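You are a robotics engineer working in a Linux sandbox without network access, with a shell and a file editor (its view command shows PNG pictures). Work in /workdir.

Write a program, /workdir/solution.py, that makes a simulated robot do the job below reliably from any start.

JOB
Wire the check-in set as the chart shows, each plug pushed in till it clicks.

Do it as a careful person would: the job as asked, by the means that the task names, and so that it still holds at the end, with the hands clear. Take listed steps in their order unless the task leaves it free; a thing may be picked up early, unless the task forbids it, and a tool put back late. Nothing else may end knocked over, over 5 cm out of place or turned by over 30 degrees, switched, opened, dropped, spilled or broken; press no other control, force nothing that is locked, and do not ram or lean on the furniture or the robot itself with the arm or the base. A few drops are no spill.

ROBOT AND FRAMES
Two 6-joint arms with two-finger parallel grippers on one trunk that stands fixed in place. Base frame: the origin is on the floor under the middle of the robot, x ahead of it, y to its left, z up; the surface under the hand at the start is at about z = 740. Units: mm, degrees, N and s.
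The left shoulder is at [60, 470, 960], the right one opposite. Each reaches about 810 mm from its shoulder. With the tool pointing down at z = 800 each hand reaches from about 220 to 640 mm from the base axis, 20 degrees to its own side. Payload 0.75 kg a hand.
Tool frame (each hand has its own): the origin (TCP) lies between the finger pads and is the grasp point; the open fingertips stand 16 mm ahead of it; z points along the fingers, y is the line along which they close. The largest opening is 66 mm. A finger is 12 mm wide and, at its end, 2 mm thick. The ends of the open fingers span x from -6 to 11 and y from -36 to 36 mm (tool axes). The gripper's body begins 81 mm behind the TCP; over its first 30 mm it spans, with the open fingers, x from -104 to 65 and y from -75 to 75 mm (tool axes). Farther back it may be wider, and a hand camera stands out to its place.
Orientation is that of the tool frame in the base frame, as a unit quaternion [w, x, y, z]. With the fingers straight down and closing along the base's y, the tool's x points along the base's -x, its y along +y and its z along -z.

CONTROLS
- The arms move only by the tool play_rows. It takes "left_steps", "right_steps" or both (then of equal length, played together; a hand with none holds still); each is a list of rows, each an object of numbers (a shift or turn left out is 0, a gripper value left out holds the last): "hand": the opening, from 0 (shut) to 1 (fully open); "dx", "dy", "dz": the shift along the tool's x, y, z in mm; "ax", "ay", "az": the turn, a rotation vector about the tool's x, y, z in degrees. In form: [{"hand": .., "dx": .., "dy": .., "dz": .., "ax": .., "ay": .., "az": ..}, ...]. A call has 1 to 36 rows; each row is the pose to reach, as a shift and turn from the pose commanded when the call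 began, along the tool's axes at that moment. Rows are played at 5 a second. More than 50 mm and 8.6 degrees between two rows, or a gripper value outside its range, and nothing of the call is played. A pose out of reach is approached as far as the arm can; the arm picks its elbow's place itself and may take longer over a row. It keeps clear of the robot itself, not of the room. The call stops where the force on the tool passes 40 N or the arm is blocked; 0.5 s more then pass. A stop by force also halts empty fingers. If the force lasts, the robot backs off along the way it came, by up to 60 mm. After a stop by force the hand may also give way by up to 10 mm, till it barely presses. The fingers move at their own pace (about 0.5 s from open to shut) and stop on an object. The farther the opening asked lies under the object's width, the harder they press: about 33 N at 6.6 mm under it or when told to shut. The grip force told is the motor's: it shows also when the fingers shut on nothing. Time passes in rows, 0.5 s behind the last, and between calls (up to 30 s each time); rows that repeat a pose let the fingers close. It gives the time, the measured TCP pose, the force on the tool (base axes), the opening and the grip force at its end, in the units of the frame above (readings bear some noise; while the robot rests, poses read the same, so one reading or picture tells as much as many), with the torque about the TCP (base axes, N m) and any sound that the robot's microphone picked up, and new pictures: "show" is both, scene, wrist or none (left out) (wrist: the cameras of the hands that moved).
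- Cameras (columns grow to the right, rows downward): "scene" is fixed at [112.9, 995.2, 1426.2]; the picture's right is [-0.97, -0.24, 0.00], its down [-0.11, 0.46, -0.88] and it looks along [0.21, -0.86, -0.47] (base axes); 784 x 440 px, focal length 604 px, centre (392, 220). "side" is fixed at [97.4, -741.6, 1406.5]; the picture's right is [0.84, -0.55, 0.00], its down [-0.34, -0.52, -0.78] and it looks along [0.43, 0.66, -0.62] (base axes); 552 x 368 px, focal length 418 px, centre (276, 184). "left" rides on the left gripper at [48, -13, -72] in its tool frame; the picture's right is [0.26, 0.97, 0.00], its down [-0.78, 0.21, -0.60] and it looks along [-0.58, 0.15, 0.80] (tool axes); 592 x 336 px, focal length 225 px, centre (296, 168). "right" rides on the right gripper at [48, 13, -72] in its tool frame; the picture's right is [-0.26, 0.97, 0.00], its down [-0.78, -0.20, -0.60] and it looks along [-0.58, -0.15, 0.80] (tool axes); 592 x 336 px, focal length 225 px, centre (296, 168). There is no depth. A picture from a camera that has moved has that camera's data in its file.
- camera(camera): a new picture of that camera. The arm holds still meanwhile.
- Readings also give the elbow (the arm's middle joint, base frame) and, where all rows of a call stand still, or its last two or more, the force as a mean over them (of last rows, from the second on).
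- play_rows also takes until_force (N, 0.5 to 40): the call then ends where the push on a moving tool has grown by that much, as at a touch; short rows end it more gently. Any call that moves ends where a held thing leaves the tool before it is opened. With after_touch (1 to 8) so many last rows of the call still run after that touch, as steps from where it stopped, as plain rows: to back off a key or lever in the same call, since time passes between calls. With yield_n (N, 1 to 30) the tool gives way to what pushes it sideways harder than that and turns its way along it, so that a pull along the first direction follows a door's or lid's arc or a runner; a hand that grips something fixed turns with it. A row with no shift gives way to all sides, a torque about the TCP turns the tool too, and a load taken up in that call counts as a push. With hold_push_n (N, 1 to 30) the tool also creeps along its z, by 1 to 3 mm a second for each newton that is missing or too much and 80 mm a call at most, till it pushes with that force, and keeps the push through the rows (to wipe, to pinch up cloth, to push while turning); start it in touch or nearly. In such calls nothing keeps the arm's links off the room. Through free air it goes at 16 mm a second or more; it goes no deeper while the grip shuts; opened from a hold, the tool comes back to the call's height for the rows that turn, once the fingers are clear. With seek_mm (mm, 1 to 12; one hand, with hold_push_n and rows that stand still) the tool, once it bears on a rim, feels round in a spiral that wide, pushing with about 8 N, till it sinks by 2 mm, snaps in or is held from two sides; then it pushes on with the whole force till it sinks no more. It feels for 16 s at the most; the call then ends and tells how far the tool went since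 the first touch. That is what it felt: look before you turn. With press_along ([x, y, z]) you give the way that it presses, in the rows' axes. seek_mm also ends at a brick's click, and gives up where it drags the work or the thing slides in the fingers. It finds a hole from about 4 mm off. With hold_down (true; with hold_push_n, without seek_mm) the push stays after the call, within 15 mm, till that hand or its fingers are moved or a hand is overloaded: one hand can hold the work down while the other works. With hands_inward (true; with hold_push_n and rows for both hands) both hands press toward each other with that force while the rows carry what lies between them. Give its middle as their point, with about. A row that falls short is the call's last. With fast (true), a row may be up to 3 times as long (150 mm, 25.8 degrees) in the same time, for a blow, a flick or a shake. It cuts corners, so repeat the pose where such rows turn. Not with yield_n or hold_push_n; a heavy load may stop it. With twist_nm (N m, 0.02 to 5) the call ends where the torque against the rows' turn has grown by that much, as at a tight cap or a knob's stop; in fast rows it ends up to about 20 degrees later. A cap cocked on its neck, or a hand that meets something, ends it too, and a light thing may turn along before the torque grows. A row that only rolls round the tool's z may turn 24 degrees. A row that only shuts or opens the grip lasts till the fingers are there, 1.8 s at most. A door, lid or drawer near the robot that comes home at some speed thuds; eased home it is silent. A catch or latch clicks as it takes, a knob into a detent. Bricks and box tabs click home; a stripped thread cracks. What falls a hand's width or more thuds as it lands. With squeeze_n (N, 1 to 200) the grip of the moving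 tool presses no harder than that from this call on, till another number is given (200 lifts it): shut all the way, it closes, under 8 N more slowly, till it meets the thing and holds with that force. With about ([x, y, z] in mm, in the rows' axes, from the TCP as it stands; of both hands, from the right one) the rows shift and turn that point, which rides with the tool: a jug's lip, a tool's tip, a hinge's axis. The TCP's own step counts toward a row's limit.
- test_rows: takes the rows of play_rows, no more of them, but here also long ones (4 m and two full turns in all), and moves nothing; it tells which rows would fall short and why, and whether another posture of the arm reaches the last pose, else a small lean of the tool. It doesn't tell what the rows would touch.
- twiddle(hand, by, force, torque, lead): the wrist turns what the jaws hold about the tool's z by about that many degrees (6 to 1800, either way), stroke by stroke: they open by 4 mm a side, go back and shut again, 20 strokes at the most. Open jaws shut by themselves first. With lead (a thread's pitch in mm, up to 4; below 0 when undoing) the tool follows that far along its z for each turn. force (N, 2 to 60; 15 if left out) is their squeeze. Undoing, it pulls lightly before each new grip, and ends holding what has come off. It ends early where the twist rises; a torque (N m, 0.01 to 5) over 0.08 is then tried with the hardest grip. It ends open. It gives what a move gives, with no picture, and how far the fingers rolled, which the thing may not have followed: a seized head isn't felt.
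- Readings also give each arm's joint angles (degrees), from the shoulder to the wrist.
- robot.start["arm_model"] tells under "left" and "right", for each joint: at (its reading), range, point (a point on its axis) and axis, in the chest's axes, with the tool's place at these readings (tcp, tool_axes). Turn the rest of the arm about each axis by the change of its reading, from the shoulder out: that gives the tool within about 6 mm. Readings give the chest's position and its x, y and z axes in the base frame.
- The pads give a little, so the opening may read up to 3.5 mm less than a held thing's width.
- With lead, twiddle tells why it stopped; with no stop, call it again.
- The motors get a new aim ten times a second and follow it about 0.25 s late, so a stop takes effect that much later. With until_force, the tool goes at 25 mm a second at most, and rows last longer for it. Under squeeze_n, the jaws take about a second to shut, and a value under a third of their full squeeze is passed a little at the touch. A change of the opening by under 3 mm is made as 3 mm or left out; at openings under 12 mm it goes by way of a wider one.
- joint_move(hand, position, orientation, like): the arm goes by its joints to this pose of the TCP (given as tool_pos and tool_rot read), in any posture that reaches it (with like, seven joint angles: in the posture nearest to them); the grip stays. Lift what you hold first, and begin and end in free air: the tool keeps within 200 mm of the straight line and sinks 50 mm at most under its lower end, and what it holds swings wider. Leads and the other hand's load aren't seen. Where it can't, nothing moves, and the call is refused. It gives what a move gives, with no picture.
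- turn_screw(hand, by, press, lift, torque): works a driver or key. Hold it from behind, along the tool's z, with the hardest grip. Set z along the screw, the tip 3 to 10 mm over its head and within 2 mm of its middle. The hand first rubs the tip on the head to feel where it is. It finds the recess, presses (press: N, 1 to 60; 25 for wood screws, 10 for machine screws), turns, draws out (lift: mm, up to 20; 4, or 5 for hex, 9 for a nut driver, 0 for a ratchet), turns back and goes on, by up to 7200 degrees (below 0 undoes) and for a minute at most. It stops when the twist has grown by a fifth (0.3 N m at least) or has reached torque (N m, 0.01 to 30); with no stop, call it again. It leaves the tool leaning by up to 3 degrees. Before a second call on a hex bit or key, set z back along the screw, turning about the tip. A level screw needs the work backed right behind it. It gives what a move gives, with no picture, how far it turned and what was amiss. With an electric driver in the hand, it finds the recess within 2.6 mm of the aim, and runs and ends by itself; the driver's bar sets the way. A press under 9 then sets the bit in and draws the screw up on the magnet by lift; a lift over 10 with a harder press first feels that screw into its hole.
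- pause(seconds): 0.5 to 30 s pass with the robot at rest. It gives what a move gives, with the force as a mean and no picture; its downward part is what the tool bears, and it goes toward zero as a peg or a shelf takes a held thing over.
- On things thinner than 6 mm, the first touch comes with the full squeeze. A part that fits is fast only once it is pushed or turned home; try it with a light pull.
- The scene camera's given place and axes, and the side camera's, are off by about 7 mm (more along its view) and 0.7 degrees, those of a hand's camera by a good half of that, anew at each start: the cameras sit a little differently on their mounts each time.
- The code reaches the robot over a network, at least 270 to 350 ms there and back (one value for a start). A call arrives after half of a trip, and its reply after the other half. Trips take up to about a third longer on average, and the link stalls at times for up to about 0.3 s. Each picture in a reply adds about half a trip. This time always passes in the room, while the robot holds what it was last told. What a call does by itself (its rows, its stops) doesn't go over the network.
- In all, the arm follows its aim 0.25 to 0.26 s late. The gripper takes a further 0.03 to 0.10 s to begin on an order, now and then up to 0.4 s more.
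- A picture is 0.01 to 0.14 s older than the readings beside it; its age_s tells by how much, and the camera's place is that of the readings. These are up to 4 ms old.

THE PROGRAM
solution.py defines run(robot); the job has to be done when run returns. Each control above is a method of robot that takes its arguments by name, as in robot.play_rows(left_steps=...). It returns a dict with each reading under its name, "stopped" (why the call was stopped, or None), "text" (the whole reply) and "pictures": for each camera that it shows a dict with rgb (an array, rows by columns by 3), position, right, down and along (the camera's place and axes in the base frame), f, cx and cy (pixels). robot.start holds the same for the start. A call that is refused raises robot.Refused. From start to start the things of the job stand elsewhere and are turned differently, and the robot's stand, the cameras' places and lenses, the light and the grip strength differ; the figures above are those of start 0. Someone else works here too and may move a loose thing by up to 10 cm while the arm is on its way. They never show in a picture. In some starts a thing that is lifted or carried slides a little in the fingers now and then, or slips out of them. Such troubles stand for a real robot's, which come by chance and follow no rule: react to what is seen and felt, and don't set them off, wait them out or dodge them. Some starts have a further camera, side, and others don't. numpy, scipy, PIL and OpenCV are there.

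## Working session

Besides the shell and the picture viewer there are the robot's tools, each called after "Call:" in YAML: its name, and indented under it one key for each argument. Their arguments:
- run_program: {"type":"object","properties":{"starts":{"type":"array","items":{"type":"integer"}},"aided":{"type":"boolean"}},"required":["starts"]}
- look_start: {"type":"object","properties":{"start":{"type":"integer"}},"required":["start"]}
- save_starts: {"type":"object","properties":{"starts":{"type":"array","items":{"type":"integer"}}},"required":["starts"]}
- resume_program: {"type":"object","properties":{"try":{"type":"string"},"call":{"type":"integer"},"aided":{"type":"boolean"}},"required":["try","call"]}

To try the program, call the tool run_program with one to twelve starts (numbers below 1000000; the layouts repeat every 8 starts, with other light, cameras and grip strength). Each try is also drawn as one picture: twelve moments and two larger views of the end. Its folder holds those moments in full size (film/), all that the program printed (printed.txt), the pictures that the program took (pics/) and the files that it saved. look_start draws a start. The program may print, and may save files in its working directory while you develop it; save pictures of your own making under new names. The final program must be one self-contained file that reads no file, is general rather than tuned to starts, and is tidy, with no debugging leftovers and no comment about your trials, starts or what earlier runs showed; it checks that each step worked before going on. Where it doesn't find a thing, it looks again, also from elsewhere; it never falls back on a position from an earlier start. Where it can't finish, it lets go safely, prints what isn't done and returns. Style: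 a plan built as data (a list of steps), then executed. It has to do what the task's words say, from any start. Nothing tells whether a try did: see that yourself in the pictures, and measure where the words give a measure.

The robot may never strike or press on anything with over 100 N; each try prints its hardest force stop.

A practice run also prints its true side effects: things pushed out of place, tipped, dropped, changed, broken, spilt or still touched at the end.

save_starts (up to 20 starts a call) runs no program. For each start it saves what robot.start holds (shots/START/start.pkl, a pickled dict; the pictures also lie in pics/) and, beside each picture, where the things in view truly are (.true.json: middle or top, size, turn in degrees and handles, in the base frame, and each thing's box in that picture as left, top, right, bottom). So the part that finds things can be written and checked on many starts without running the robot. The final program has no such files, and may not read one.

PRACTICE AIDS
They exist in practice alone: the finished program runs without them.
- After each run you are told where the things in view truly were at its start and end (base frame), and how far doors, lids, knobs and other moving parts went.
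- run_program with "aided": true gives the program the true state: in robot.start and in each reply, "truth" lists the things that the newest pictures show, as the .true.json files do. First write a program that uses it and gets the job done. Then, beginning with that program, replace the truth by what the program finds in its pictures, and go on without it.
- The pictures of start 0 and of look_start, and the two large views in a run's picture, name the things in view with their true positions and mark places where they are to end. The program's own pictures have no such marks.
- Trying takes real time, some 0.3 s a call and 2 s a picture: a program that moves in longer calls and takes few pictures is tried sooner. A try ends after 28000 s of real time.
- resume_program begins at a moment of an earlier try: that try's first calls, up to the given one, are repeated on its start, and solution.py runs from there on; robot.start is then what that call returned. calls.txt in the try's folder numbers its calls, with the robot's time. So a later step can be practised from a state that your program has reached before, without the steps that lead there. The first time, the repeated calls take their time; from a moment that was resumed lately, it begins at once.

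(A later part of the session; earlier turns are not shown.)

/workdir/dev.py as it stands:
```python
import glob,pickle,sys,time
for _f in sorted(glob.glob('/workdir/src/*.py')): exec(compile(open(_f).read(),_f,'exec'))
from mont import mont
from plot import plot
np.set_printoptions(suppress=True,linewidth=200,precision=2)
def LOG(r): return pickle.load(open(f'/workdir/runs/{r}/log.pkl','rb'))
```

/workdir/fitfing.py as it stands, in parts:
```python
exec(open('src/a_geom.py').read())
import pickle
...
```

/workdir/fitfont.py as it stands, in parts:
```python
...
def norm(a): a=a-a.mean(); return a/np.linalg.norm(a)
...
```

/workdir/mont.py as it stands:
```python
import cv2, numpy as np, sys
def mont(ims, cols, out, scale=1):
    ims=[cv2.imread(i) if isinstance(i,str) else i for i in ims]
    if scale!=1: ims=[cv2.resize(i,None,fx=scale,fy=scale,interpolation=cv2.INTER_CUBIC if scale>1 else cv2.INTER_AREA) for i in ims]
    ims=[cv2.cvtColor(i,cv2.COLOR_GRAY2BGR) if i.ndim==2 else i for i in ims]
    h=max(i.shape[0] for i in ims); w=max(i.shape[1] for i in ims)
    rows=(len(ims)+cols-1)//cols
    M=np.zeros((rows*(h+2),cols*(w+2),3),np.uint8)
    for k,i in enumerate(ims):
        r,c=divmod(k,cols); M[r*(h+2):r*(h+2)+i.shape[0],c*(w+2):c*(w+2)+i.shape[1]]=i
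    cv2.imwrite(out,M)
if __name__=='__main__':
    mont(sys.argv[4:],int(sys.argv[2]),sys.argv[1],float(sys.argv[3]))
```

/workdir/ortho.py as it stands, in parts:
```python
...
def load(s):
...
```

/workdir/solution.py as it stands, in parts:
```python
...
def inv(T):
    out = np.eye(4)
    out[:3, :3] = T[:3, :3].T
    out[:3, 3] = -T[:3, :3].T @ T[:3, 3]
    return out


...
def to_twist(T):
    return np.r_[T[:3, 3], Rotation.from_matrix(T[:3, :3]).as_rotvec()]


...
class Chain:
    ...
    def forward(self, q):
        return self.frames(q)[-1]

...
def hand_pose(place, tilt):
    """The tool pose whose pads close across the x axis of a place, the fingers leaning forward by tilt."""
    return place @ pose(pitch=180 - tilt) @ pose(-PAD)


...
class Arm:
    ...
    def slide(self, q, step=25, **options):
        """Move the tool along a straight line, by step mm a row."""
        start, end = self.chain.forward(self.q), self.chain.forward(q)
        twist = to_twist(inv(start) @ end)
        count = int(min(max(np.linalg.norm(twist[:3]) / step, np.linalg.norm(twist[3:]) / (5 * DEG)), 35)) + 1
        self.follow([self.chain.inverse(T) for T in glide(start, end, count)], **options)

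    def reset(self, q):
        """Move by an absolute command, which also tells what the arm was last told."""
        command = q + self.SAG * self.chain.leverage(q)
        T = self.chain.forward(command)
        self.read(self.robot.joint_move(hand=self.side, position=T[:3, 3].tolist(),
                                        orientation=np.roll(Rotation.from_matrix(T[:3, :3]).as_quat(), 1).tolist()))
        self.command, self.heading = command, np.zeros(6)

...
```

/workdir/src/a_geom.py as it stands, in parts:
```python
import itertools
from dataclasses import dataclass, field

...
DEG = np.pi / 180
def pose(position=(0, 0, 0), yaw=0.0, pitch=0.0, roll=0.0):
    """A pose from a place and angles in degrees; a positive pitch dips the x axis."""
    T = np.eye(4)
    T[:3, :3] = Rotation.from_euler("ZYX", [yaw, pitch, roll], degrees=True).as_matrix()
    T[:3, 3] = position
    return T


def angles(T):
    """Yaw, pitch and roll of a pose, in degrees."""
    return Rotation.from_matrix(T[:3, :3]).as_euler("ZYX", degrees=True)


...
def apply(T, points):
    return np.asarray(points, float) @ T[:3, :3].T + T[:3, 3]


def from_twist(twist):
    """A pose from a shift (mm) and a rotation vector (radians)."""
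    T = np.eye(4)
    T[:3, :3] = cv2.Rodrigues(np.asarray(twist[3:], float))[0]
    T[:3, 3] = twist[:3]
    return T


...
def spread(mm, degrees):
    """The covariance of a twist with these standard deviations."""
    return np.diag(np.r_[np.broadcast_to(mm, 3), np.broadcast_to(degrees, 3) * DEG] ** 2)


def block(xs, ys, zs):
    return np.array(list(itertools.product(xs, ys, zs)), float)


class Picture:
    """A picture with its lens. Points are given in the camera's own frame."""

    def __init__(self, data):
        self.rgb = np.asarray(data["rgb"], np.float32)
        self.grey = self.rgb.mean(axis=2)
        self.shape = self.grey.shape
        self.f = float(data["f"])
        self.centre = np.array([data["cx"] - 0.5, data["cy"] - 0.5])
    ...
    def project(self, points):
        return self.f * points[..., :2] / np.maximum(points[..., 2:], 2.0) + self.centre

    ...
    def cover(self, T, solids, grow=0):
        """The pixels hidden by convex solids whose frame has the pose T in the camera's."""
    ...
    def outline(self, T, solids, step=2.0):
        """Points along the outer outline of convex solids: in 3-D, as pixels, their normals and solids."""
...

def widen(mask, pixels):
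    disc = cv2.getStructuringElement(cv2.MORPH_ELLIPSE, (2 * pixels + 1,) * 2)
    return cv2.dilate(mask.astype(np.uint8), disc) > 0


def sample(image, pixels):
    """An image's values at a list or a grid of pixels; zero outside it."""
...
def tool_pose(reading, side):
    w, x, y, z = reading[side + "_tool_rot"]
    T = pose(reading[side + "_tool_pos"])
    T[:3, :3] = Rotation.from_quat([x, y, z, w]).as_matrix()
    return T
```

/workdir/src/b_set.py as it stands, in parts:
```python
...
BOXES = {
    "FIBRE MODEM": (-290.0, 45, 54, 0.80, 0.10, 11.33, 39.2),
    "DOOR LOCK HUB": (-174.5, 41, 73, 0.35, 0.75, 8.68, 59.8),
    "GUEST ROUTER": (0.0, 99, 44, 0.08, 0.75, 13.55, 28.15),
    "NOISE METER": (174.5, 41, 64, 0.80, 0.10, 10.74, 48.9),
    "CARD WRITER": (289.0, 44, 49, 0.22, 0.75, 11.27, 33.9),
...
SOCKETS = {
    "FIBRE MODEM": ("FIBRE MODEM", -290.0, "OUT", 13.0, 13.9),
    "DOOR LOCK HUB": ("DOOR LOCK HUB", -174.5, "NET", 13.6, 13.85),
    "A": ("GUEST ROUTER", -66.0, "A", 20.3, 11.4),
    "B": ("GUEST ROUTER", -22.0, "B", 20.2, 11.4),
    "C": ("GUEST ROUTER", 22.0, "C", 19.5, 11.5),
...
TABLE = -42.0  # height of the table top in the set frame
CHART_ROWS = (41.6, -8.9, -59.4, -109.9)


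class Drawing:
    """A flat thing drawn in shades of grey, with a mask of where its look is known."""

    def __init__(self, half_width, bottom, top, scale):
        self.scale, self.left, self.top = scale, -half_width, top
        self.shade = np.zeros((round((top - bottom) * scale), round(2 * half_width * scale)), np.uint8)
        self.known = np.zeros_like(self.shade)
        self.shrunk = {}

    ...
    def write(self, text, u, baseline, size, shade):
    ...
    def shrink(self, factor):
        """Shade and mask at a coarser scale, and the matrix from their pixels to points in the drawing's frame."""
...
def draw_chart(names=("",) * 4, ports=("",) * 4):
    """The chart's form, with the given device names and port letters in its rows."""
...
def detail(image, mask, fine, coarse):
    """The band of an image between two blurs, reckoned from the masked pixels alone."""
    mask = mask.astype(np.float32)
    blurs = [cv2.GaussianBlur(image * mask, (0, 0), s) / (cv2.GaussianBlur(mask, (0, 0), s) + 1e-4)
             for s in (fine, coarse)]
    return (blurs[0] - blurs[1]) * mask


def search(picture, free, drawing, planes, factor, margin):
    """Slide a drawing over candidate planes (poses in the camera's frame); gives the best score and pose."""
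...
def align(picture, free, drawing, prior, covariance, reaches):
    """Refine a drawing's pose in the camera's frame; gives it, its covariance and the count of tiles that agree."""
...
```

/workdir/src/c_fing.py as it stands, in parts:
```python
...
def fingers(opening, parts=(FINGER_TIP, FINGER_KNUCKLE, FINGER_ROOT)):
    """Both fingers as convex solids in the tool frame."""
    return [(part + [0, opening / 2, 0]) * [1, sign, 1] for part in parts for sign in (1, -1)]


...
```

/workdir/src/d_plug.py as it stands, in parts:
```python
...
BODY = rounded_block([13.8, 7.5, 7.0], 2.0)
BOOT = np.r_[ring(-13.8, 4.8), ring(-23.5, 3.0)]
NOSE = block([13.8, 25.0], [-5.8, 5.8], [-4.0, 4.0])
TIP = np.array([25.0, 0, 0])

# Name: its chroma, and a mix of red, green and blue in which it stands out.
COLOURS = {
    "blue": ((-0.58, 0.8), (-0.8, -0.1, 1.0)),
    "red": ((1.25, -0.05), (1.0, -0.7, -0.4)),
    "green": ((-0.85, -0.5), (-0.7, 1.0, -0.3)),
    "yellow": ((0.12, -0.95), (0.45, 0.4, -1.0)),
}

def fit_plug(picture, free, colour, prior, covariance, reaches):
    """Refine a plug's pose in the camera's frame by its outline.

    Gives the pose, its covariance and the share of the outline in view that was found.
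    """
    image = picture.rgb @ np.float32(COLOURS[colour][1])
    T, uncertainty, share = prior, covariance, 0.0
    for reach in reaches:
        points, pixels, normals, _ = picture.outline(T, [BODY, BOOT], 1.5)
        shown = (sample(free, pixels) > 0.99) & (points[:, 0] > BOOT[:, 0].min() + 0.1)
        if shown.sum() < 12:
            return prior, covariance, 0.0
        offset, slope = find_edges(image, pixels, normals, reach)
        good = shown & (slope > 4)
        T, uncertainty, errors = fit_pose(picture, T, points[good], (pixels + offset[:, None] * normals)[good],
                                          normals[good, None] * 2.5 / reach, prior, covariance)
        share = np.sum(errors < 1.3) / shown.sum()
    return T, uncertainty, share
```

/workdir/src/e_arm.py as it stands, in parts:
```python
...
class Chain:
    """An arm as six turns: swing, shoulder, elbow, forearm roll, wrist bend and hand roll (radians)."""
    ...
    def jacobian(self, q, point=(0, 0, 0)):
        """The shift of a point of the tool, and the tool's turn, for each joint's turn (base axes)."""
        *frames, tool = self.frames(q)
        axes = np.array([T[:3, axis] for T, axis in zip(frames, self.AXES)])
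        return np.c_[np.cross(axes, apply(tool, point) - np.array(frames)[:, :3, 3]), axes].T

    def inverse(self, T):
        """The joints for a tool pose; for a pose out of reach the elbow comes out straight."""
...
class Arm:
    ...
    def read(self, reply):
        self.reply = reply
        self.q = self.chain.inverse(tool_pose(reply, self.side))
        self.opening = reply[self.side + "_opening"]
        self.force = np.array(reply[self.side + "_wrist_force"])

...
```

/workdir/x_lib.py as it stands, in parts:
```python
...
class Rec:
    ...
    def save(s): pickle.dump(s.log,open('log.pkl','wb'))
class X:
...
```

```bash
cd /workdir && cat >> dev.py <<'E'
def commands(L):
    cmd={}; out=[]
    for n,k,o in L:
        if n=='joint_move':
            T=pose(k['position']); T[:3,:3]=Rotation.from_quat(np.roll(k['orientation'],-1)).as_matrix(); cmd[k['hand']]=T
        for h in ('left','right'):
            if n=='play_rows' and h+'_steps' in k:
                r=k[h+'_steps'][-1]; cmd[h]=cmd[h]@from_twist(np.array([r.get(x,0) for x in ("dx", "dy", "dz", "ax", "ay", "az")])*np.repeat([1,DEG],3))
        out.append(dict(cmd))
    return out
E
cat > t9.py <<'E'
from dev import *
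h='left'; D=[]
for run,pairs in (('007_start9',[(i-1,i) for i in range(16,72,5)]),('006_start1',[(18,20),(18,21),(18,22),(18,23),(18,24)])):
    L=LOG(run); CM=commands(L); C=Chain(L[0][2]['arm_model'][h],np.array([0,0,960.]))
    q=lambda i:C.inverse(tool_pose(L[i][2],h)); dq=lambda i:C.inverse(CM[i][h])-q(i)
    w=lambda i:np.r_[L[i][2][h+'_wrist_force'],np.array(L[i][2][h+'_ft_torque'])*1000]
    for a,b in pairs:
        tau=-C.jacobian(q(b)).T@(w(b)-w(a))/1000; d=dq(b)-dq(a); print(d/DEG,tau,(w(b)-w(a))[3:]); D.append((d,tau))
d,t=map(np.array,zip(*D)); print((t*t).sum(0)/(t*d).sum(0),(t*d).sum(0)/(d*d).sum(0))
E
python3 t9.py
```

```text
[ 0.28  0.33 -0.42  0.1  -0.42  0.18] [ 0.33  1.13 -0.92  0.19 -0.92  0.05] [ 90. 150.  80.]
[ 0.47  0.06 -0.47  0.13  0.08 -0.11] [ 0.77  1.46  1.44  0.08  0.54 -0.01] [  0. 180. -20.]
[ 0.2  -0.   -0.3   0.   -0.41 -0.16] [ 0.42  1.31 -0.57  0.14 -0.75  0.07] [150.  60. 130.]
[ 0.37  0.3  -0.26  0.51 -1.21 -0.16] [ 0.09  0.01 -3.02  0.3  -1.67  0.07] [-180. -210.   10.]
[ 0.4   0.01 -0.4   0.8  -0.27 -0.41] [ 0.36  0.07 -1.01  0.1  -0.58 -0.01] [ 30. -80.  10.]
[ 0.28  0.29 -0.33  0.13 -0.45  0.02] [ 0.69  1.02 -1.05  0.16 -0.76 -0.03] [-30. -90. -40.]
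[ 0.4   0.02 -0.12 -0.07 -0.32  0.07] [ 0.45 -0.59 -1.44  0.19 -0.71 -0.01] [40. 10.  0.]
[ 0.43  0.07 -0.32  0.43 -0.66 -0.16] [ 0.98  0.03 -1.34  0.32 -0.81  0.03] [80. 20. 60.]
[ 0.39 -0.06 -0.24  0.71 -0.6  -0.27] [ 0.69 -0.31 -2.31  0.4  -1.29  0.06] [-40.  10.  50.]
[ 0.45  0.03 -0.52  0.22 -0.29  0.23] [ 1.34  0.51 -0.51  0.5  -0.33  0.09] [-110.  140.   50.]
[ 0.44 -0.13 -0.15  0.35 -0.8  -0.15] [ 1.14  0.07 -1.58  0.39 -0.89  0.04] [-20. -30.  40.]
[ 0.49 -0.13 -0.36  0.18 -0.34  0.5 ] [-0.03  0.11 -1.33  0.1  -0.86  0.01] [ 0.  0. 10.]
[ 0.1   0.19 -0.31  0.09  0.2   0.28] [ 0.56  0.79 -0.87  0.15 -0.57  0.01] [ 80. -20.  60.]
[ 0.25  0.24 -0.41  0.43 -0.07  0.06] [ 0.99  0.48 -2.    0.32 -1.02  0.01] [ 70. -90.  60.]
[ 0.18  0.1  -0.12  0.46 -0.71 -0.01] [ 0.87  1.73 -1.39  0.21 -1.19 -0.01] [310.  80. 160.]
[ 0.39  0.4  -0.67  0.44 -0.72  0.02] [ 1.54  2.25 -2.43  0.47 -1.53 -0.01] [20. 60.  0.]
[ 0.61  0.57 -0.84  0.77 -1.29 -0.16] [ 1.53  3.69 -2.78  0.5  -2.21 -0.03] [170. 240.  40.]
[ 152.73  399.87  316.44   49.03  107.28 -722.59] [112.53 261.27 176.31  33.89  93.27  -0.16]
```

```bash
cd /workdir && cat src/*.py x_lib.py > solution.py && cat >> solution.py <<'E'
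def run(robot):
    r=Rec(robot)
    try:
        x=X(r); a=x.arms['left']
        a.slide(a.chain.inverse(hand_pose(pose([470,0,880]),30)))
        for X_ in list(range(480,560,8))+list(range(544,480,-12)):
            T=hand_pose(pose([X_,0,880]),30); q=a.chain.inverse(T)
            if q[2]<5*DEG: continue
            a.slide(q,step=3); print(X_,'%.1f'%(q[2]/DEG),a.chain.forward(a.q)[:3,3]-T[:3,3],(a.q-q)/DEG,a.force,a.reply['stopped'] or '')
        a.reset(a.home)
        for tilt in (0,20,35,45):
          for yaw in (0,-50):
            for X_ in range(340,150,-20):
                T=hand_pose(pose([X_,150,747],yaw=yaw),tilt); rows=[dict(zip(("dx", "dy", "dz", "ax", "ay", "az"),(to_twist(inv(a.chain.forward(a.command))@t)/np.repeat([1,DEG],3)).tolist())) for t in (pose([400-X_,0,0])@T,T)]
                o=r.test_rows(left_steps=rows)
                if X_==340 and tilt==0 and yaw==0: ok=o['text']; print(o)
                if o['text'][:20]!=ok[:20]: print(tilt,yaw,X_,o['text'][:150]); break
    finally: r.save()
E
```

```text
(no output)
```

Call:
run_program:
  starts: [3]
  aided: true

```text
start 3: the program ran to its end; ended at 41 s after 50 calls; force stops 0; side effects: none; picture: runs/008_start3/film.png
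truly, at the start (base frame, mm): blue lead middle [328.0, 77.0, 742.0]; blue plug middle [456.0, 110.0, 746.0], turned -95.0 degrees; blue plug middle [448.0, 20.0, 746.0], turned -95.0 degrees; red lead middle [268.0, 194.0, 742.0]; red plug middle [386.0, 255.0, 746.0], turned -83.0 degrees; red plug middle [398.0, 166.0, 746.0], turned -83.0 degrees; yellow lead middle [280.0, -153.0, 745.0]; yellow plug middle [410.0, -228.0, 746.0], turned -132.0 degrees; yellow plug middle [300.0, -276.0, 746.0], turned -145.0 degrees; green lead middle [281.0, -133.0, 743.0]; green plug middle [390.0, -66.0, 746.0], turned -81.0 degrees; green plug middle [417.0, -152.0, 746.0], turned -84.0 degrees
truly, at the end (base frame, mm): blue lead middle [328.0, 77.0, 742.0]; blue plug middle [456.0, 110.0, 746.0], turned -95.0 degrees; blue plug middle [448.0, 20.0, 746.0], turned -95.0 degrees; red lead middle [268.0, 194.0, 742.0]; red plug middle [386.0, 255.0, 746.0], turned -83.0 degrees; red plug middle [398.0, 166.0, 746.0], turned -83.0 degrees; yellow lead middle [280.0, -153.0, 745.0]; yellow plug middle [410.0, -228.0, 746.0], turned -132.0 degrees; yellow plug middle [300.0, -276.0, 746.0], turned -145.0 degrees; green lead middle [281.0, -133.0, 743.0]; green plug middle [390.0, -66.0, 746.0], turned -81.0 degrees; green plug middle [417.0, -152.0, 746.0], turned -84.0 degrees
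g', 'centre': [386.0, 255.0, 746.0], 'size': [15.0, 14.0, 49.0], 'yaw': -83.0, 'tilt': 90, 'foot_top_z': [739.0, 753.0]}, {'name': 'red plug', 'centre': [398.0, 166.0, 746.0], 'size': [15.0, 14.0, 49.0], 'yaw': -83.0, 'tilt': 90, 'foot_top_z': [739.0, 753.0]}, {'name': 'yellow lead', 'centre': [280.0, -153.0, 745.0], 'corners': [[212.0, -110.0, 746.0], [287.0, -258.0, 746.0], [393.0, -213.0, 746.0], [246.0, -79.0, 746.0]], 'top_z': 746.0}, {'name': 'yellow plug', 'centre': [410.0, -228.0, 746.0], 'size': [15.0, 14.0, 49.0], 'yaw': -132.0, 'tilt': 90, 'foot_top_z': [739.0, 753.0]}, {'name': 'yellow plug', 'centre': [300.0, -276.0, 746.0], 'size': [15.0, 14.0, 49.0], 'yaw': -145.0, 'tilt': 90, 'foot_top_z': [739.0, 753.0]}, {'name': 'green lead', 'centre': [281.0, -133.0, 743.0], 'corners': [[201.0, -123.0, 741.0], [225.0, -181.0, 741.0], [395.0, -155.0, 747.0], [368.0, -70.0, 746.0]], 'top_z': 747.0}, {'name': 'green plug', 'centre': [390.0, -66.0, 746.0], 'size': [15.0, 14.0, 49.0], 'yaw': -81.0, 'tilt': 90, 'foot_top_z': [739.0, 753.0]}, {'name': 'green plug', 'centre': [417.0, -152.0, 746.0], 'size': [15.0, 14.0, 49.0], 'yaw': -84.0, 'tilt': 88, 'foot_top_z': [739.0, 754.0]}], 'pictures': {}}
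0 0 220 left hand would fall short: row 2 (row 2: the arm would meet the robot's body; short by 17.0 mm and 0.0 degrees; no clear posture reaches the last pos
0 -50 240 left hand would fall short: row 2 (row 2: the arm would meet the robot's body; short by 4.0 mm and 0.0 degrees; no clear posture reaches the last pose
20 0 260 left hand would fall short: row 2 (row 2: the arm would meet the robot's body; short by 7.0 mm and 0.0 degrees; no clear posture reaches the last pose
20 -50 260 left hand would fall short: row 2 (row 2: the arm would meet the robot's body; short by 4.0 mm and 0.0 degrees; no clear posture reaches the last pose
35 0 260 left hand would fall short: row 2 (row 2: the arm would meet the robot's body; short by 22.0 mm and 0.0 degrees; no clear posture reaches the last pos
35 -50 300 left hand would fall short: row 2 (row 2: joint 4, 6 at its end (1 is at the shoulder); short by 24.0 mm and 1.0 degrees; another posture of the arm r
45 0 300 left hand would fall short: row 2 (row 2: the arm would meet the robot's body; short by 20.0 mm and 0.0 degrees; another posture of the arm reaches th
45 -50 340 left hand would fall short: row 1, 2 (row 1: the arm can't take that pose from this posture; short by 96.0 mm and 18.0 degrees; another posture of the
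```

```bash
cd /workdir && cut -c1-220 runs/008_start3/printed.txt | head -20; python3 - <<'E'
from dev import *
L=LOG('008_start3'); print({k:v for k,v in L[-1][2].items() if k!='truth'})
E
```

```text
480 35.7 [-1.4   0.7   0.14] [-0.   -0.44  0.75 -0.19 -0.28 -0.08] [-11.7  14.6   0. ] 
488 32.9 [-2.1  -1.   -0.46] [-0.14 -0.22  0.44 -0.23 -0.24 -0.18] [-11.1  15.8  -1. ] 
496 29.7 [-0.6   0.1  -0.36] [ 0.06 -0.06  0.07 -0.39  0.04  0.16] [-11.5  16.   -0.9] 
504 26.1 [-0.7  -1.   -0.36] [-0.01  0.29 -0.62 -0.42  0.38  0.23] [-12.2  17.2  -1.6] 
512 21.8 [-0.9  -1.1  -0.66] [-0.02  0.29 -0.56 -0.41  0.32  0.3 ] [-13.7  16.1  -0.7] 
520 16.4 [-0.8   0.3   0.14] [ 0.08 -0.44  0.74 -0.41 -0.29  0.01] [-12.7  15.9  -1.2] 
528 7.8 [-1.3   0.    0.94] [ 0.   -0.41  0.52 -0.34  0.01  0.  ] [-10.1  11.    0.5] 
520 16.4 [ 0.5   0.1  -3.96] [ 0.09  1.26 -1.87 -0.31  1.03  0.6 ] [ 14.8 -17.3  -1.8] 
508 24.1 [ 1.8   0.3  -2.46] [ 0.17  1.16 -1.91 -0.28  1.07  0.63] [ 14.3 -19.4  -1.2] 
496 29.7 [ 1.4   1.3  -4.06] [ 0.21  0.61 -0.51 -0.18  0.28  0.29] [ 13.5 -17.7  -1. ] 
484 34.3 [ 0.8   1.4  -2.76] [ 0.13  0.3  -0.11 -0.03  0.16  0.13] [ 12.7 -16.6   0.1] 
{'stopped': None, 'text': 'every row is in reach', 'every row is in reach': '', 'truth': [{'name': 'blue lead', 'centre': [328.0, 77.0, 742.0], 'corners': [[260.0, 117.0, 741.0], [254.0, 55.0, 741.0], [425.0, 22.0, 746.0
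0 0 220 left hand would fall short: row 2 (row 2: the arm would meet the robot's body; short by 17.0 mm and 0.0 degrees; no clear posture reaches the last pos
0 -50 240 left hand would fall short: row 2 (row 2: the arm would meet the robot's body; short by 4.0 mm and 0.0 degrees; no clear posture reaches the last pose
20 0 260 left hand would fall short: row 2 (row 2: the arm would meet the robot's body; short by 7.0 mm and 0.0 degrees; no clear posture reaches the last pose
20 -50 260 left hand would fall short: row 2 (row 2: the arm would meet the robot's body; short by 4.0 mm and 0.0 degrees; no clear posture reaches the last pose
35 0 260 left hand would fall short: row 2 (row 2: the arm would meet the robot's body; short by 22.0 mm and 0.0 degrees; no clear posture reaches the last pos
35 -50 300 left hand would fall short: row 2 (row 2: joint 4, 6 at its end (1 is at the shoulder); short by 24.0 mm and 1.0 degrees; another posture of the arm r
45 0 300 left hand would fall short: row 2 (row 2: the arm would meet the robot's body; short by 20.0 mm and 0.0 degrees; another posture of the arm reaches th
45 -50 340 left hand would fall short: row 1, 2 (row 1: the arm can't take that pose from this posture; short by 96.0 mm and 18.0 degrees; another posture of the
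{'stopped': None, 'text': "left hand would fall short: row 1, 2 (row 1: the arm can't take that pose from this posture; short by 96.0 mm and 18.0 degrees; another posture of the arm reaches the last pose)", 'left hand would fall short': "row 1, 2 (row 1: the arm can't take that pose from this posture; short by 96.0 mm and 18.0 degrees; another posture of the arm reaches the last pose)", 'pictures': {}}
```

```bash
cd /workdir && python3 - <<'E'
s=open('src/a_geom.py').read()
s=s.replace('''def widen(mask''','''@dataclass
class View:
    """A picture, the pixels that the hand leaves free, and the set's pose in the camera's frame."""

    picture: Picture
    free: np.ndarray
    T: np.ndarray

    def at(self, image, points):
        return sample(image, self.picture.project(apply(self.T, points)))


def widen(mask''').replace("from dataclasses import dataclass, field","from dataclasses import dataclass")
s=s.replace('''class Picture:''','''def lattice(xs, ys, z):
    return block(xs, ys, [z]).reshape(len(xs), len(ys), 3)


def level(T):
    return pose(T[:3, 3], yaw=angles(T)[0])


def distance(a, b):
    return np.linalg.norm(a[:3, 3] - b[:3, 3])


class Picture:''')
open('src/a_geom.py','w').write(s.rstrip()+'\n\n\n')
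s=open('src/b_set.py').read()
s=s.replace('''CHART_ROWS =''','''CASES = [block([0, 88], [-u - half, -u + half], [-29, top]) for u, half, top, *_ in BOXES.values()]
BOARD = block([-4, 95], [-372, 372], [TABLE, -29])
CHART = pose([247.5, 0, 152.6], pitch=30)  # about where the chart leans behind the boxes
CHART_ROWS =''')
s=s.replace('''class Drawing:''','''def socket_pose(name):
    return pose([0, -SOCKETS[name][1], 0])


class Drawing:''')
open('src/b_set.py','w').write(s)
s=open('src/d_plug.py').read()
s=s.replace('''TIP = np.array([25.0, 0, 0])
''','''PLUG = [BODY, BOOT, NOSE]
TIP = np.array([25.0, 0, 0])
SEAT_DEPTH = 12.0  # how far the tip is in when the plug has clicked
LYING = TABLE + 7
TOP = lattice(np.arange(-330, 100, 2), np.arange(-560, 561, 2), LYING)  # where a plug may lie
''')
s=s.replace('''def fit_plug(''','''@dataclass(eq=False)
class Plug:
    colour: str
    pose: np.ndarray


def plugged(socket, depth=SEAT_DEPTH):
    """The pose of a plug whose tip is that deep in a socket."""
    return socket_pose(socket) @ pose([depth, 0, 0] - TIP)


def chroma(rgb):
    logs = np.log(rgb + 10)
    return logs[..., ::2] - logs[..., 1:2]


def colour_masks(view):
    """For each colour, the pixels that have it; the table's own tint is the reference."""
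    tints = chroma(cv2.GaussianBlur(view.picture.rgb, (0, 0), 0.8))
    table = lattice(np.arange(-260, -20, 8), np.arange(-480, 480, 8), TABLE)
    seen = view.at(view.free, table) > 0.99
    if seen.sum() > 30:
        tints = tints - np.median(view.at(tints, table)[seen], axis=0)
    strength = np.linalg.norm(tints, axis=2)
    masks = {}
    for colour, (tint, _) in COLOURS.items():
        full = np.linalg.norm(tint)
        along = tints @ np.float32(tint / full)
        masks[colour] = ((along > 0.45 * full) & (along > 0.85 * strength) & view.free).astype(np.float32)
    return masks


def fit_plug(''')
s+='''def likeness(view, mask, place, shifts):
    """How much a colour mask looks like a plug at a place, for each of some shifts in the plug's frame."""
    picture, T = view.picture, view.T @ place
    scale = picture.f / max(T[2, 3], 40)
    points, pixels, normals, _ = picture.outline(T, [BODY, BOOT], 2 * scale)
    shown = (sample(view.free, pixels) > 0.99) & (points[:, 0] > BOOT[:, 0].min() + 0.1)
    if shown.sum() < 25:
        return np.zeros(len(shifts))
    moves = (picture.project(apply(T, shifts)) - picture.project(T[:3, 3]))[:, None]
    inner, outer = (sample(mask, (pixels + k * normals)[shown] + moves) for k in (-2 * scale, 1.5 + 1.5 * scale))
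    tail, core, nose = (sample(mask, picture.project(apply(T, part)) + moves).mean(axis=1) for part in (
        block([-26, -23, -20], [0], [0]), block([-9, -3, 3, 9], [-3, 0, 3], [0]), block([22, 24], [-2, 0, 2], [2])))
    return (inner * (1 - outer)).mean(axis=1) * core + 0.15 * (tail - nose - 1)


def find_plugs(view, colour, mask):
    """The plugs of one colour that lie on the table, the clearest first."""
    shifts = block(np.arange(-12, 13, 2), np.arange(-4, 5, 2), [0])
    width = 2 * cv2.distanceTransform((view.at(mask, TOP) > 0.5).astype(np.uint8), cv2.DIST_L2, 5)
    found = []
    for _ in range(8):
        if width.max() < 5.9:
            break
        spot = TOP[np.unravel_index(cv2.blur(width, (3, 3)).argmax(), width.shape)]
        width[np.linalg.norm(TOP - spot, axis=2) < 15] = 0
        scores = np.array([likeness(view, mask, pose(spot, yaw), shifts) for yaw in range(0, 360, 12)])
        turn, shift = np.unravel_index(scores.argmax(), scores.shape)
        if scores.max() < 0.35:
            continue
        guess = view.T @ pose(spot, 12 * turn) @ pose(shifts[shift])
        T, _, share = fit_plug(view.picture, view.free, colour, guess, spread([4, 4, 2.5], [4, 4, 10]),
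                               (6, 4, 2, 2) if guess[2, 3] < 190 else (3, 2))
        place = inv(view.T) @ T
        score = likeness(view, mask, place, np.zeros((1, 3)))[0]
        if score > 0.5 and share > 0.6:
            found.append((score + share, place))
    plugs = []
    for _, place in sorted(found, key=lambda item: -item[0]):
        if all(distance(place, plug.pose) > 14 for plug in plugs):
            plugs.append(Plug(colour, place))
            plugs[-1].score = _  # DEV
    return plugs


# ---------------------------------------------------------------------------
# Reading the chart
# ---------------------------------------------------------------------------

def assign(scores, choices):
    """One choice for each row of scores, none twice, and how far that leads the next best way."""
    ranked = sorted(((scores[range(len(order)), order].sum(), order)
                     for order in itertools.permutations(range(len(choices)))), reverse=True)
    return [choices[i] for i in ranked[0][1]], ranked[0][0] - ranked[1][0]


def read_chart(view):
    """The chart's rows as (device, colour, port), or None if it can't be read with certainty."""
    picture, form = view.picture, draw_chart()
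    planes = [view.T @ pose([x, 0, 0]) @ CHART for x in range(-40, 41, 20)]
    _, T = search(picture, view.free, form, planes, 12, (150, 30))
    T, _, tiles = align(picture, view.free, form, T, spread(15, 4), (8, 3, 2))
    if tiles < 20:
        return None
    layers, to_space = form.shrink(4)
    rows, columns = np.indices(layers.shape[:2])
    face, sheet = np.dstack([columns, rows, np.ones_like(rows)]) @ to_space[:3].T, View(picture, view.free, T)
    shown, rgb = sheet.at(view.free, face) > 0.99, sheet.at(picture.rgb, face)
    real = detail(rgb.mean(axis=2), shown, 0.5, 6)

    def field(u, v, half_width, half_height):
        (column, row), = np.round(form.pixels(u, v) / form.scale).astype(int)
        return np.s_[row - half_height:row + half_height, column - half_width:column + half_width]

    def match(model, u, v, half_width, half_height):
        return cv2.matchTemplate(real[field(u, v, half_width + 3, half_height + 3)],
                                 model[field(u, v, half_width, half_height)], cv2.TM_CCOEFF_NORMED).max()

    devices = [name for name in SOCKETS if name in BOXES]
    ports = [name for name in SOCKETS if name not in BOXES]
    models = [detail(draw_chart([name] * 4, [port] * 4).shrink(4)[0][..., 0], np.ones(shown.shape), 1.5, 6)
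              for name, port in zip(devices, ports)]
    tints = (chroma(rgb) - np.median(chroma(rgb[shown]), axis=0)) * shown[..., None]
    bars = np.array([tints[field(35, v, 80, 2)].mean(axis=(0, 1)) for v in CHART_ROWS])
    columns, leads = zip(
        assign(np.array([[match(model, -126, v, 61, 8) for model in models] for v in CHART_ROWS]), devices),
        assign(bars @ np.array([tint for tint, _ in COLOURS.values()]).T, list(COLOURS)),
        assign(np.array([[match(model, 164.5, v, 19, 19) for model in models] for v in CHART_ROWS]), ports))
    log('chart', tiles, np.array(leads))  # DEV
    return list(zip(*columns)) if min(leads) > 0.2 else None


'''
open('src/d_plug.py','w').write(s)
E
echo "log=print" >> dev.py
cat > t10.py <<'E'
from dev import *
O=pickle.load(open('loc2.pkl','rb'))
for s,h,o,E,cov,M in O:
    if E[2,3]<120: continue
    pic=Picture(o['pictures'][h]); v=View(pic,~pic.cover(M,fingers(66),4),inv(E))
    t=time.time(); r=read_chart(v); print(s,h,(E@M)[:3,3],r and [a[0]+b[0]+c for a,b,c in r],'%.1f'%(time.time()-t))
E
python3 t10.py
cat > t11.py <<'E'
from dev import *
import json
ims=[]
for s in range(16):
    o=pickle.load(open(f'shots/{s}/start.pkl','rb'))
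    for h in ('left','right'):
        pic=Picture(o['pictures'][h]); M=inv(pic.in_base)@tool_pose(o,h)
        v=View(pic,~pic.cover(M,fingers(66),12),inv(pic.in_base)@pose([500,0,782]))
        th=[t for t in json.load(open(f'shots/{s}/pics/000_{h}.true.json'))['things'] if 'plug' in t['name']]
        t0=time.time(); ms=colour_masks(v); P=[p for c in ms for p in find_plugs(v,c,ms[c])]; out='%.1fs '%(time.time()-t0); used=set()
        for p in P:
            u=pic.project((v.T@p.pose)[:3,3]); m=[i for i,t in enumerate(th) if t['name'].startswith(p.colour) and t['box'][0]<u[0]<t['box'][2] and t['box'][1]<u[1]<t['box'][3]]
            used|=set(m); out+='%s %.2f %s| '%(p.colour[0],p.score,'%d'%((angles(p.pose)[0]-th[m[0]]['yaw']+90)%360-180) if m else 'FALSE%s'%u)
        print(s,h[0],out,'missed',[(t['name'][0],t['box']) for i,t in enumerate(th) if i not in used and t['box'][1]>0 and v.free[t['box'][1]:t['box'][3],t['box'][0]:t['box'][2]].all()])
E
python3 t11.py
```

```text
chart 49 [0.63 0.   0.  ]
1 left [-140.6   255.78  148.99] None 0.2
chart 91 [0.84 0.29 0.  ]
1 left [-141.09  130.44  149.53] None 0.3
chart 140 [0.78 1.16 0.29]
1 left [-139.85   12.    147.06] ['FbB', 'DrC', 'NyA', 'CgD'] 0.3
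chart 100 [0.49 1.07 0.01]
1 left [-133.32    8.57  142.12] None 0.3
chart 52 [0.   0.02 0.39]
1 right [-139.51 -252.82  146.98] None 0.2
chart 95 [0.   0.83 0.38]
1 right [-137.66 -129.14  148.79] None 0.3
chart 134 [0.78 1.14 0.3 ]
1 right [-134.85   -9.11  146.36] ['FbB', 'DrC', 'NyA', 'CgD'] 0.3
chart 104 [0.52 1.08 0.06]
1 right [-131.92   -6.92  137.47] None 0.3
chart 53 [0.59 0.   0.  ]
3 left [-150.93  245.39  142.79] None 0.2
chart 96 [0.78 0.29 0.  ]
3 left [-147.97  115.94  148.39] None 0.3
chart 149 [0.72 0.8  0.34]
3 left [-145.07   -3.01  145.34] ['FbB', 'DrC', 'NyA', 'CgD'] 0.4
chart 98 [0.23 0.56 0.23]
3 left [-146.05   -6.45  136.5 ] ['FbB', 'DrC', 'NyA', 'CgD'] 0.3
chart 64 [0.   0.09 0.38]
3 right [-140.8  -253.2   149.26] None 0.3
chart 107 [0.   0.78 0.36]
3 right [-141.53 -128.85  149.79] None 0.3
chart 135 [0.79 0.9  0.28]
3 right [-141.21   -8.85  147.82] ['FbB', 'DrC', 'NyA', 'CgD'] 0.3
chart 101 [0.7  0.81 0.02]
3 right [-137.9    -7.01  139.81] None 0.3Traceback (most recent call last):
  File "/workdir/t11.py", line 12, in <module>
    u=pic.project((v.T@p.pose)[:3,3]); m=[i for i,t in enumerate(th) if t['name'].startswith(p.colour) and t['box'][0]<u[0]<t['box'][2] and t['box'][1]<u[1]<t['box'][3]]
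                                                                                                           ~^^^^^^^
KeyError: 'box'
```

```bash
cd /workdir && sed -i "s/if 'plug' in t\['name'\]\]/if 'plug' in t['name'] and 'box' in t]/" t11.py && python3 t11.py
```

```text
0 l 0.3s b 1.78 2| b 1.58 4| r 1.78 4| g 1.93 0| g 1.90 4| y 1.98 -2|  missed []
0 r 0.2s r 1.60 0| r 1.59 0| g 1.86 -1| g 1.45 0| y 1.95 -1| y 1.89 0|  missed []
1 l 0.2s b 2.00 -2| r 1.90 -1| r 1.88 1| g 2.00 0|  missed []
1 r 0.3s g 1.97 1| g 1.81 0| y 1.95 -1|  missed []
2 l 0.3s b 1.59 3| r 1.64 5| r 1.63 3| g 1.77 3| g 1.59 3| y 1.80 8| y 1.57 7|  missed []
2 r 0.3s b 1.68 6| r 1.67 9| g 1.72 0| y 1.90 0| y 1.78 -1|  missed []
3 l 0.1s b 1.51 -2| r 1.90 -3| r 1.80 0| g 1.98 0| g 1.95 -3|  missed []
3 r 0.3s g 1.84 0| g 1.81 3| y 1.97 0| y 1.86 0|  missed [('b', [516, 38, 540, 74]), ('b', [455, 49, 474, 84])]
4 l 0.3s b 1.95 1| b 1.54 3| r 1.73 1| r 1.61 3| g 1.64 0| y 1.97 1| y 1.96 2|  missed []
4 r 0.1s r 1.76 1| y 1.96 0| y 1.94 -2|  missed [('r', [582, 3, 592, 28])]
5 l 0.2s r 1.69 1| g 1.69 -2| y 1.98 0| y 1.97 -1|  missed []
5 r 0.1s b 1.83 8| y 1.99 4| y 1.98 4|  missed [('g', [472, 76, 489, 95])]
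6 l 0.2s b 1.69 1| r 1.68 1| r 1.20 2| g 1.90 -8| g 1.89 -4| y 1.98 -6|  missed []
6 r 0.3s g 1.95 -2| g 1.88 -1| y 1.89 -1| y 1.84 -2|  missed [('b', [558, 35, 592, 75]), ('b', [496, 31, 525, 71])]
7 l 0.2s b 1.99 -2| b 1.93 0| r 1.92 0| r 1.71 2| g 2.00 -3|  missed []
7 r 0.3s b 1.56 2| b 1.29 10| r 1.63 5| g 1.62 2| y 1.97 -2| y 1.93 0|  missed []
8 l 0.2s b 1.67 0| r 1.56 3| g 1.79 1| g 1.62 -6|  missed [('b', [275, 131, 296, 153]), ('y', [0, 39, 14, 63])]
8 r 0.2s b 1.82 -1| b 1.70 0| g 1.96 0| g 1.92 -1| y 1.98 0| y 1.97 -1|  missed [('r', [567, 9, 592, 40])]
9 l 0.1s b 1.89 -2| b 1.75 -2| r 1.72 1| g 2.00 -4|  missed [('y', [0, 36, 15, 65])]
9 r 0.3s b 2.00 0| g 1.90 -1| y 1.98 -1|  missed []
10 l 0.2s b 1.73 4| r 1.78 5| r 1.71 4| g 1.88 4| g 1.81 4| y 1.84 9| y 1.71 7|  missed []
10 r 0.2s b 1.93 4| r 1.68 2| g 1.98 0| y 1.99 0| y 1.99 0|  missed []
11 l 0.2s b 1.48 -1| r 1.70 -1| r 1.47 0| g 1.93 -5| g 1.87 -1| y 1.99 -5|  missed []
11 r 0.3s r 1.82 5| g 1.76 1| g 1.65 0| y 1.95 0| y 1.85 0|  missed []
12 l 0.2s b 1.98 0| r 1.80 2| r 1.79 2| g 1.92 0| g 1.91 2|  missed []
12 r 0.1s b 1.69 4| b 1.61 3| g 1.85 4| y 1.96 0| y 1.96 0|  missed []
13 l 0.1s b 1.94 -1| b 1.88 -1| r 1.94 0| r 1.82 1| g 1.74 -1|  missed []
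13 r 0.3s b 1.96 7| b 1.47 5| r 1.85 5| g 1.36 8| y 1.99 5| y 1.94 5|  missed []
14 l 0.3s b 1.57 0| r 1.48 0| g 1.87 -6| y 1.98 -5| y 1.96 -7|  missed [('r', [307, 179, 325, 196])]
14 r 0.4s r 1.82 -2| g 1.83 -2| y 1.93 -1| y 1.92 -3|  missed [('r', [562, 87, 585, 102])]
15 l 0.1s b 1.90 -3| r 1.63 0| y 1.99 -4|  missed [('r', [301, 156, 318, 174])]
15 r 0.3s b 1.96 0| b 1.58 4| r 1.98 0| g 1.99 3| y 2.00 1| y 2.00 1|  missed []
```

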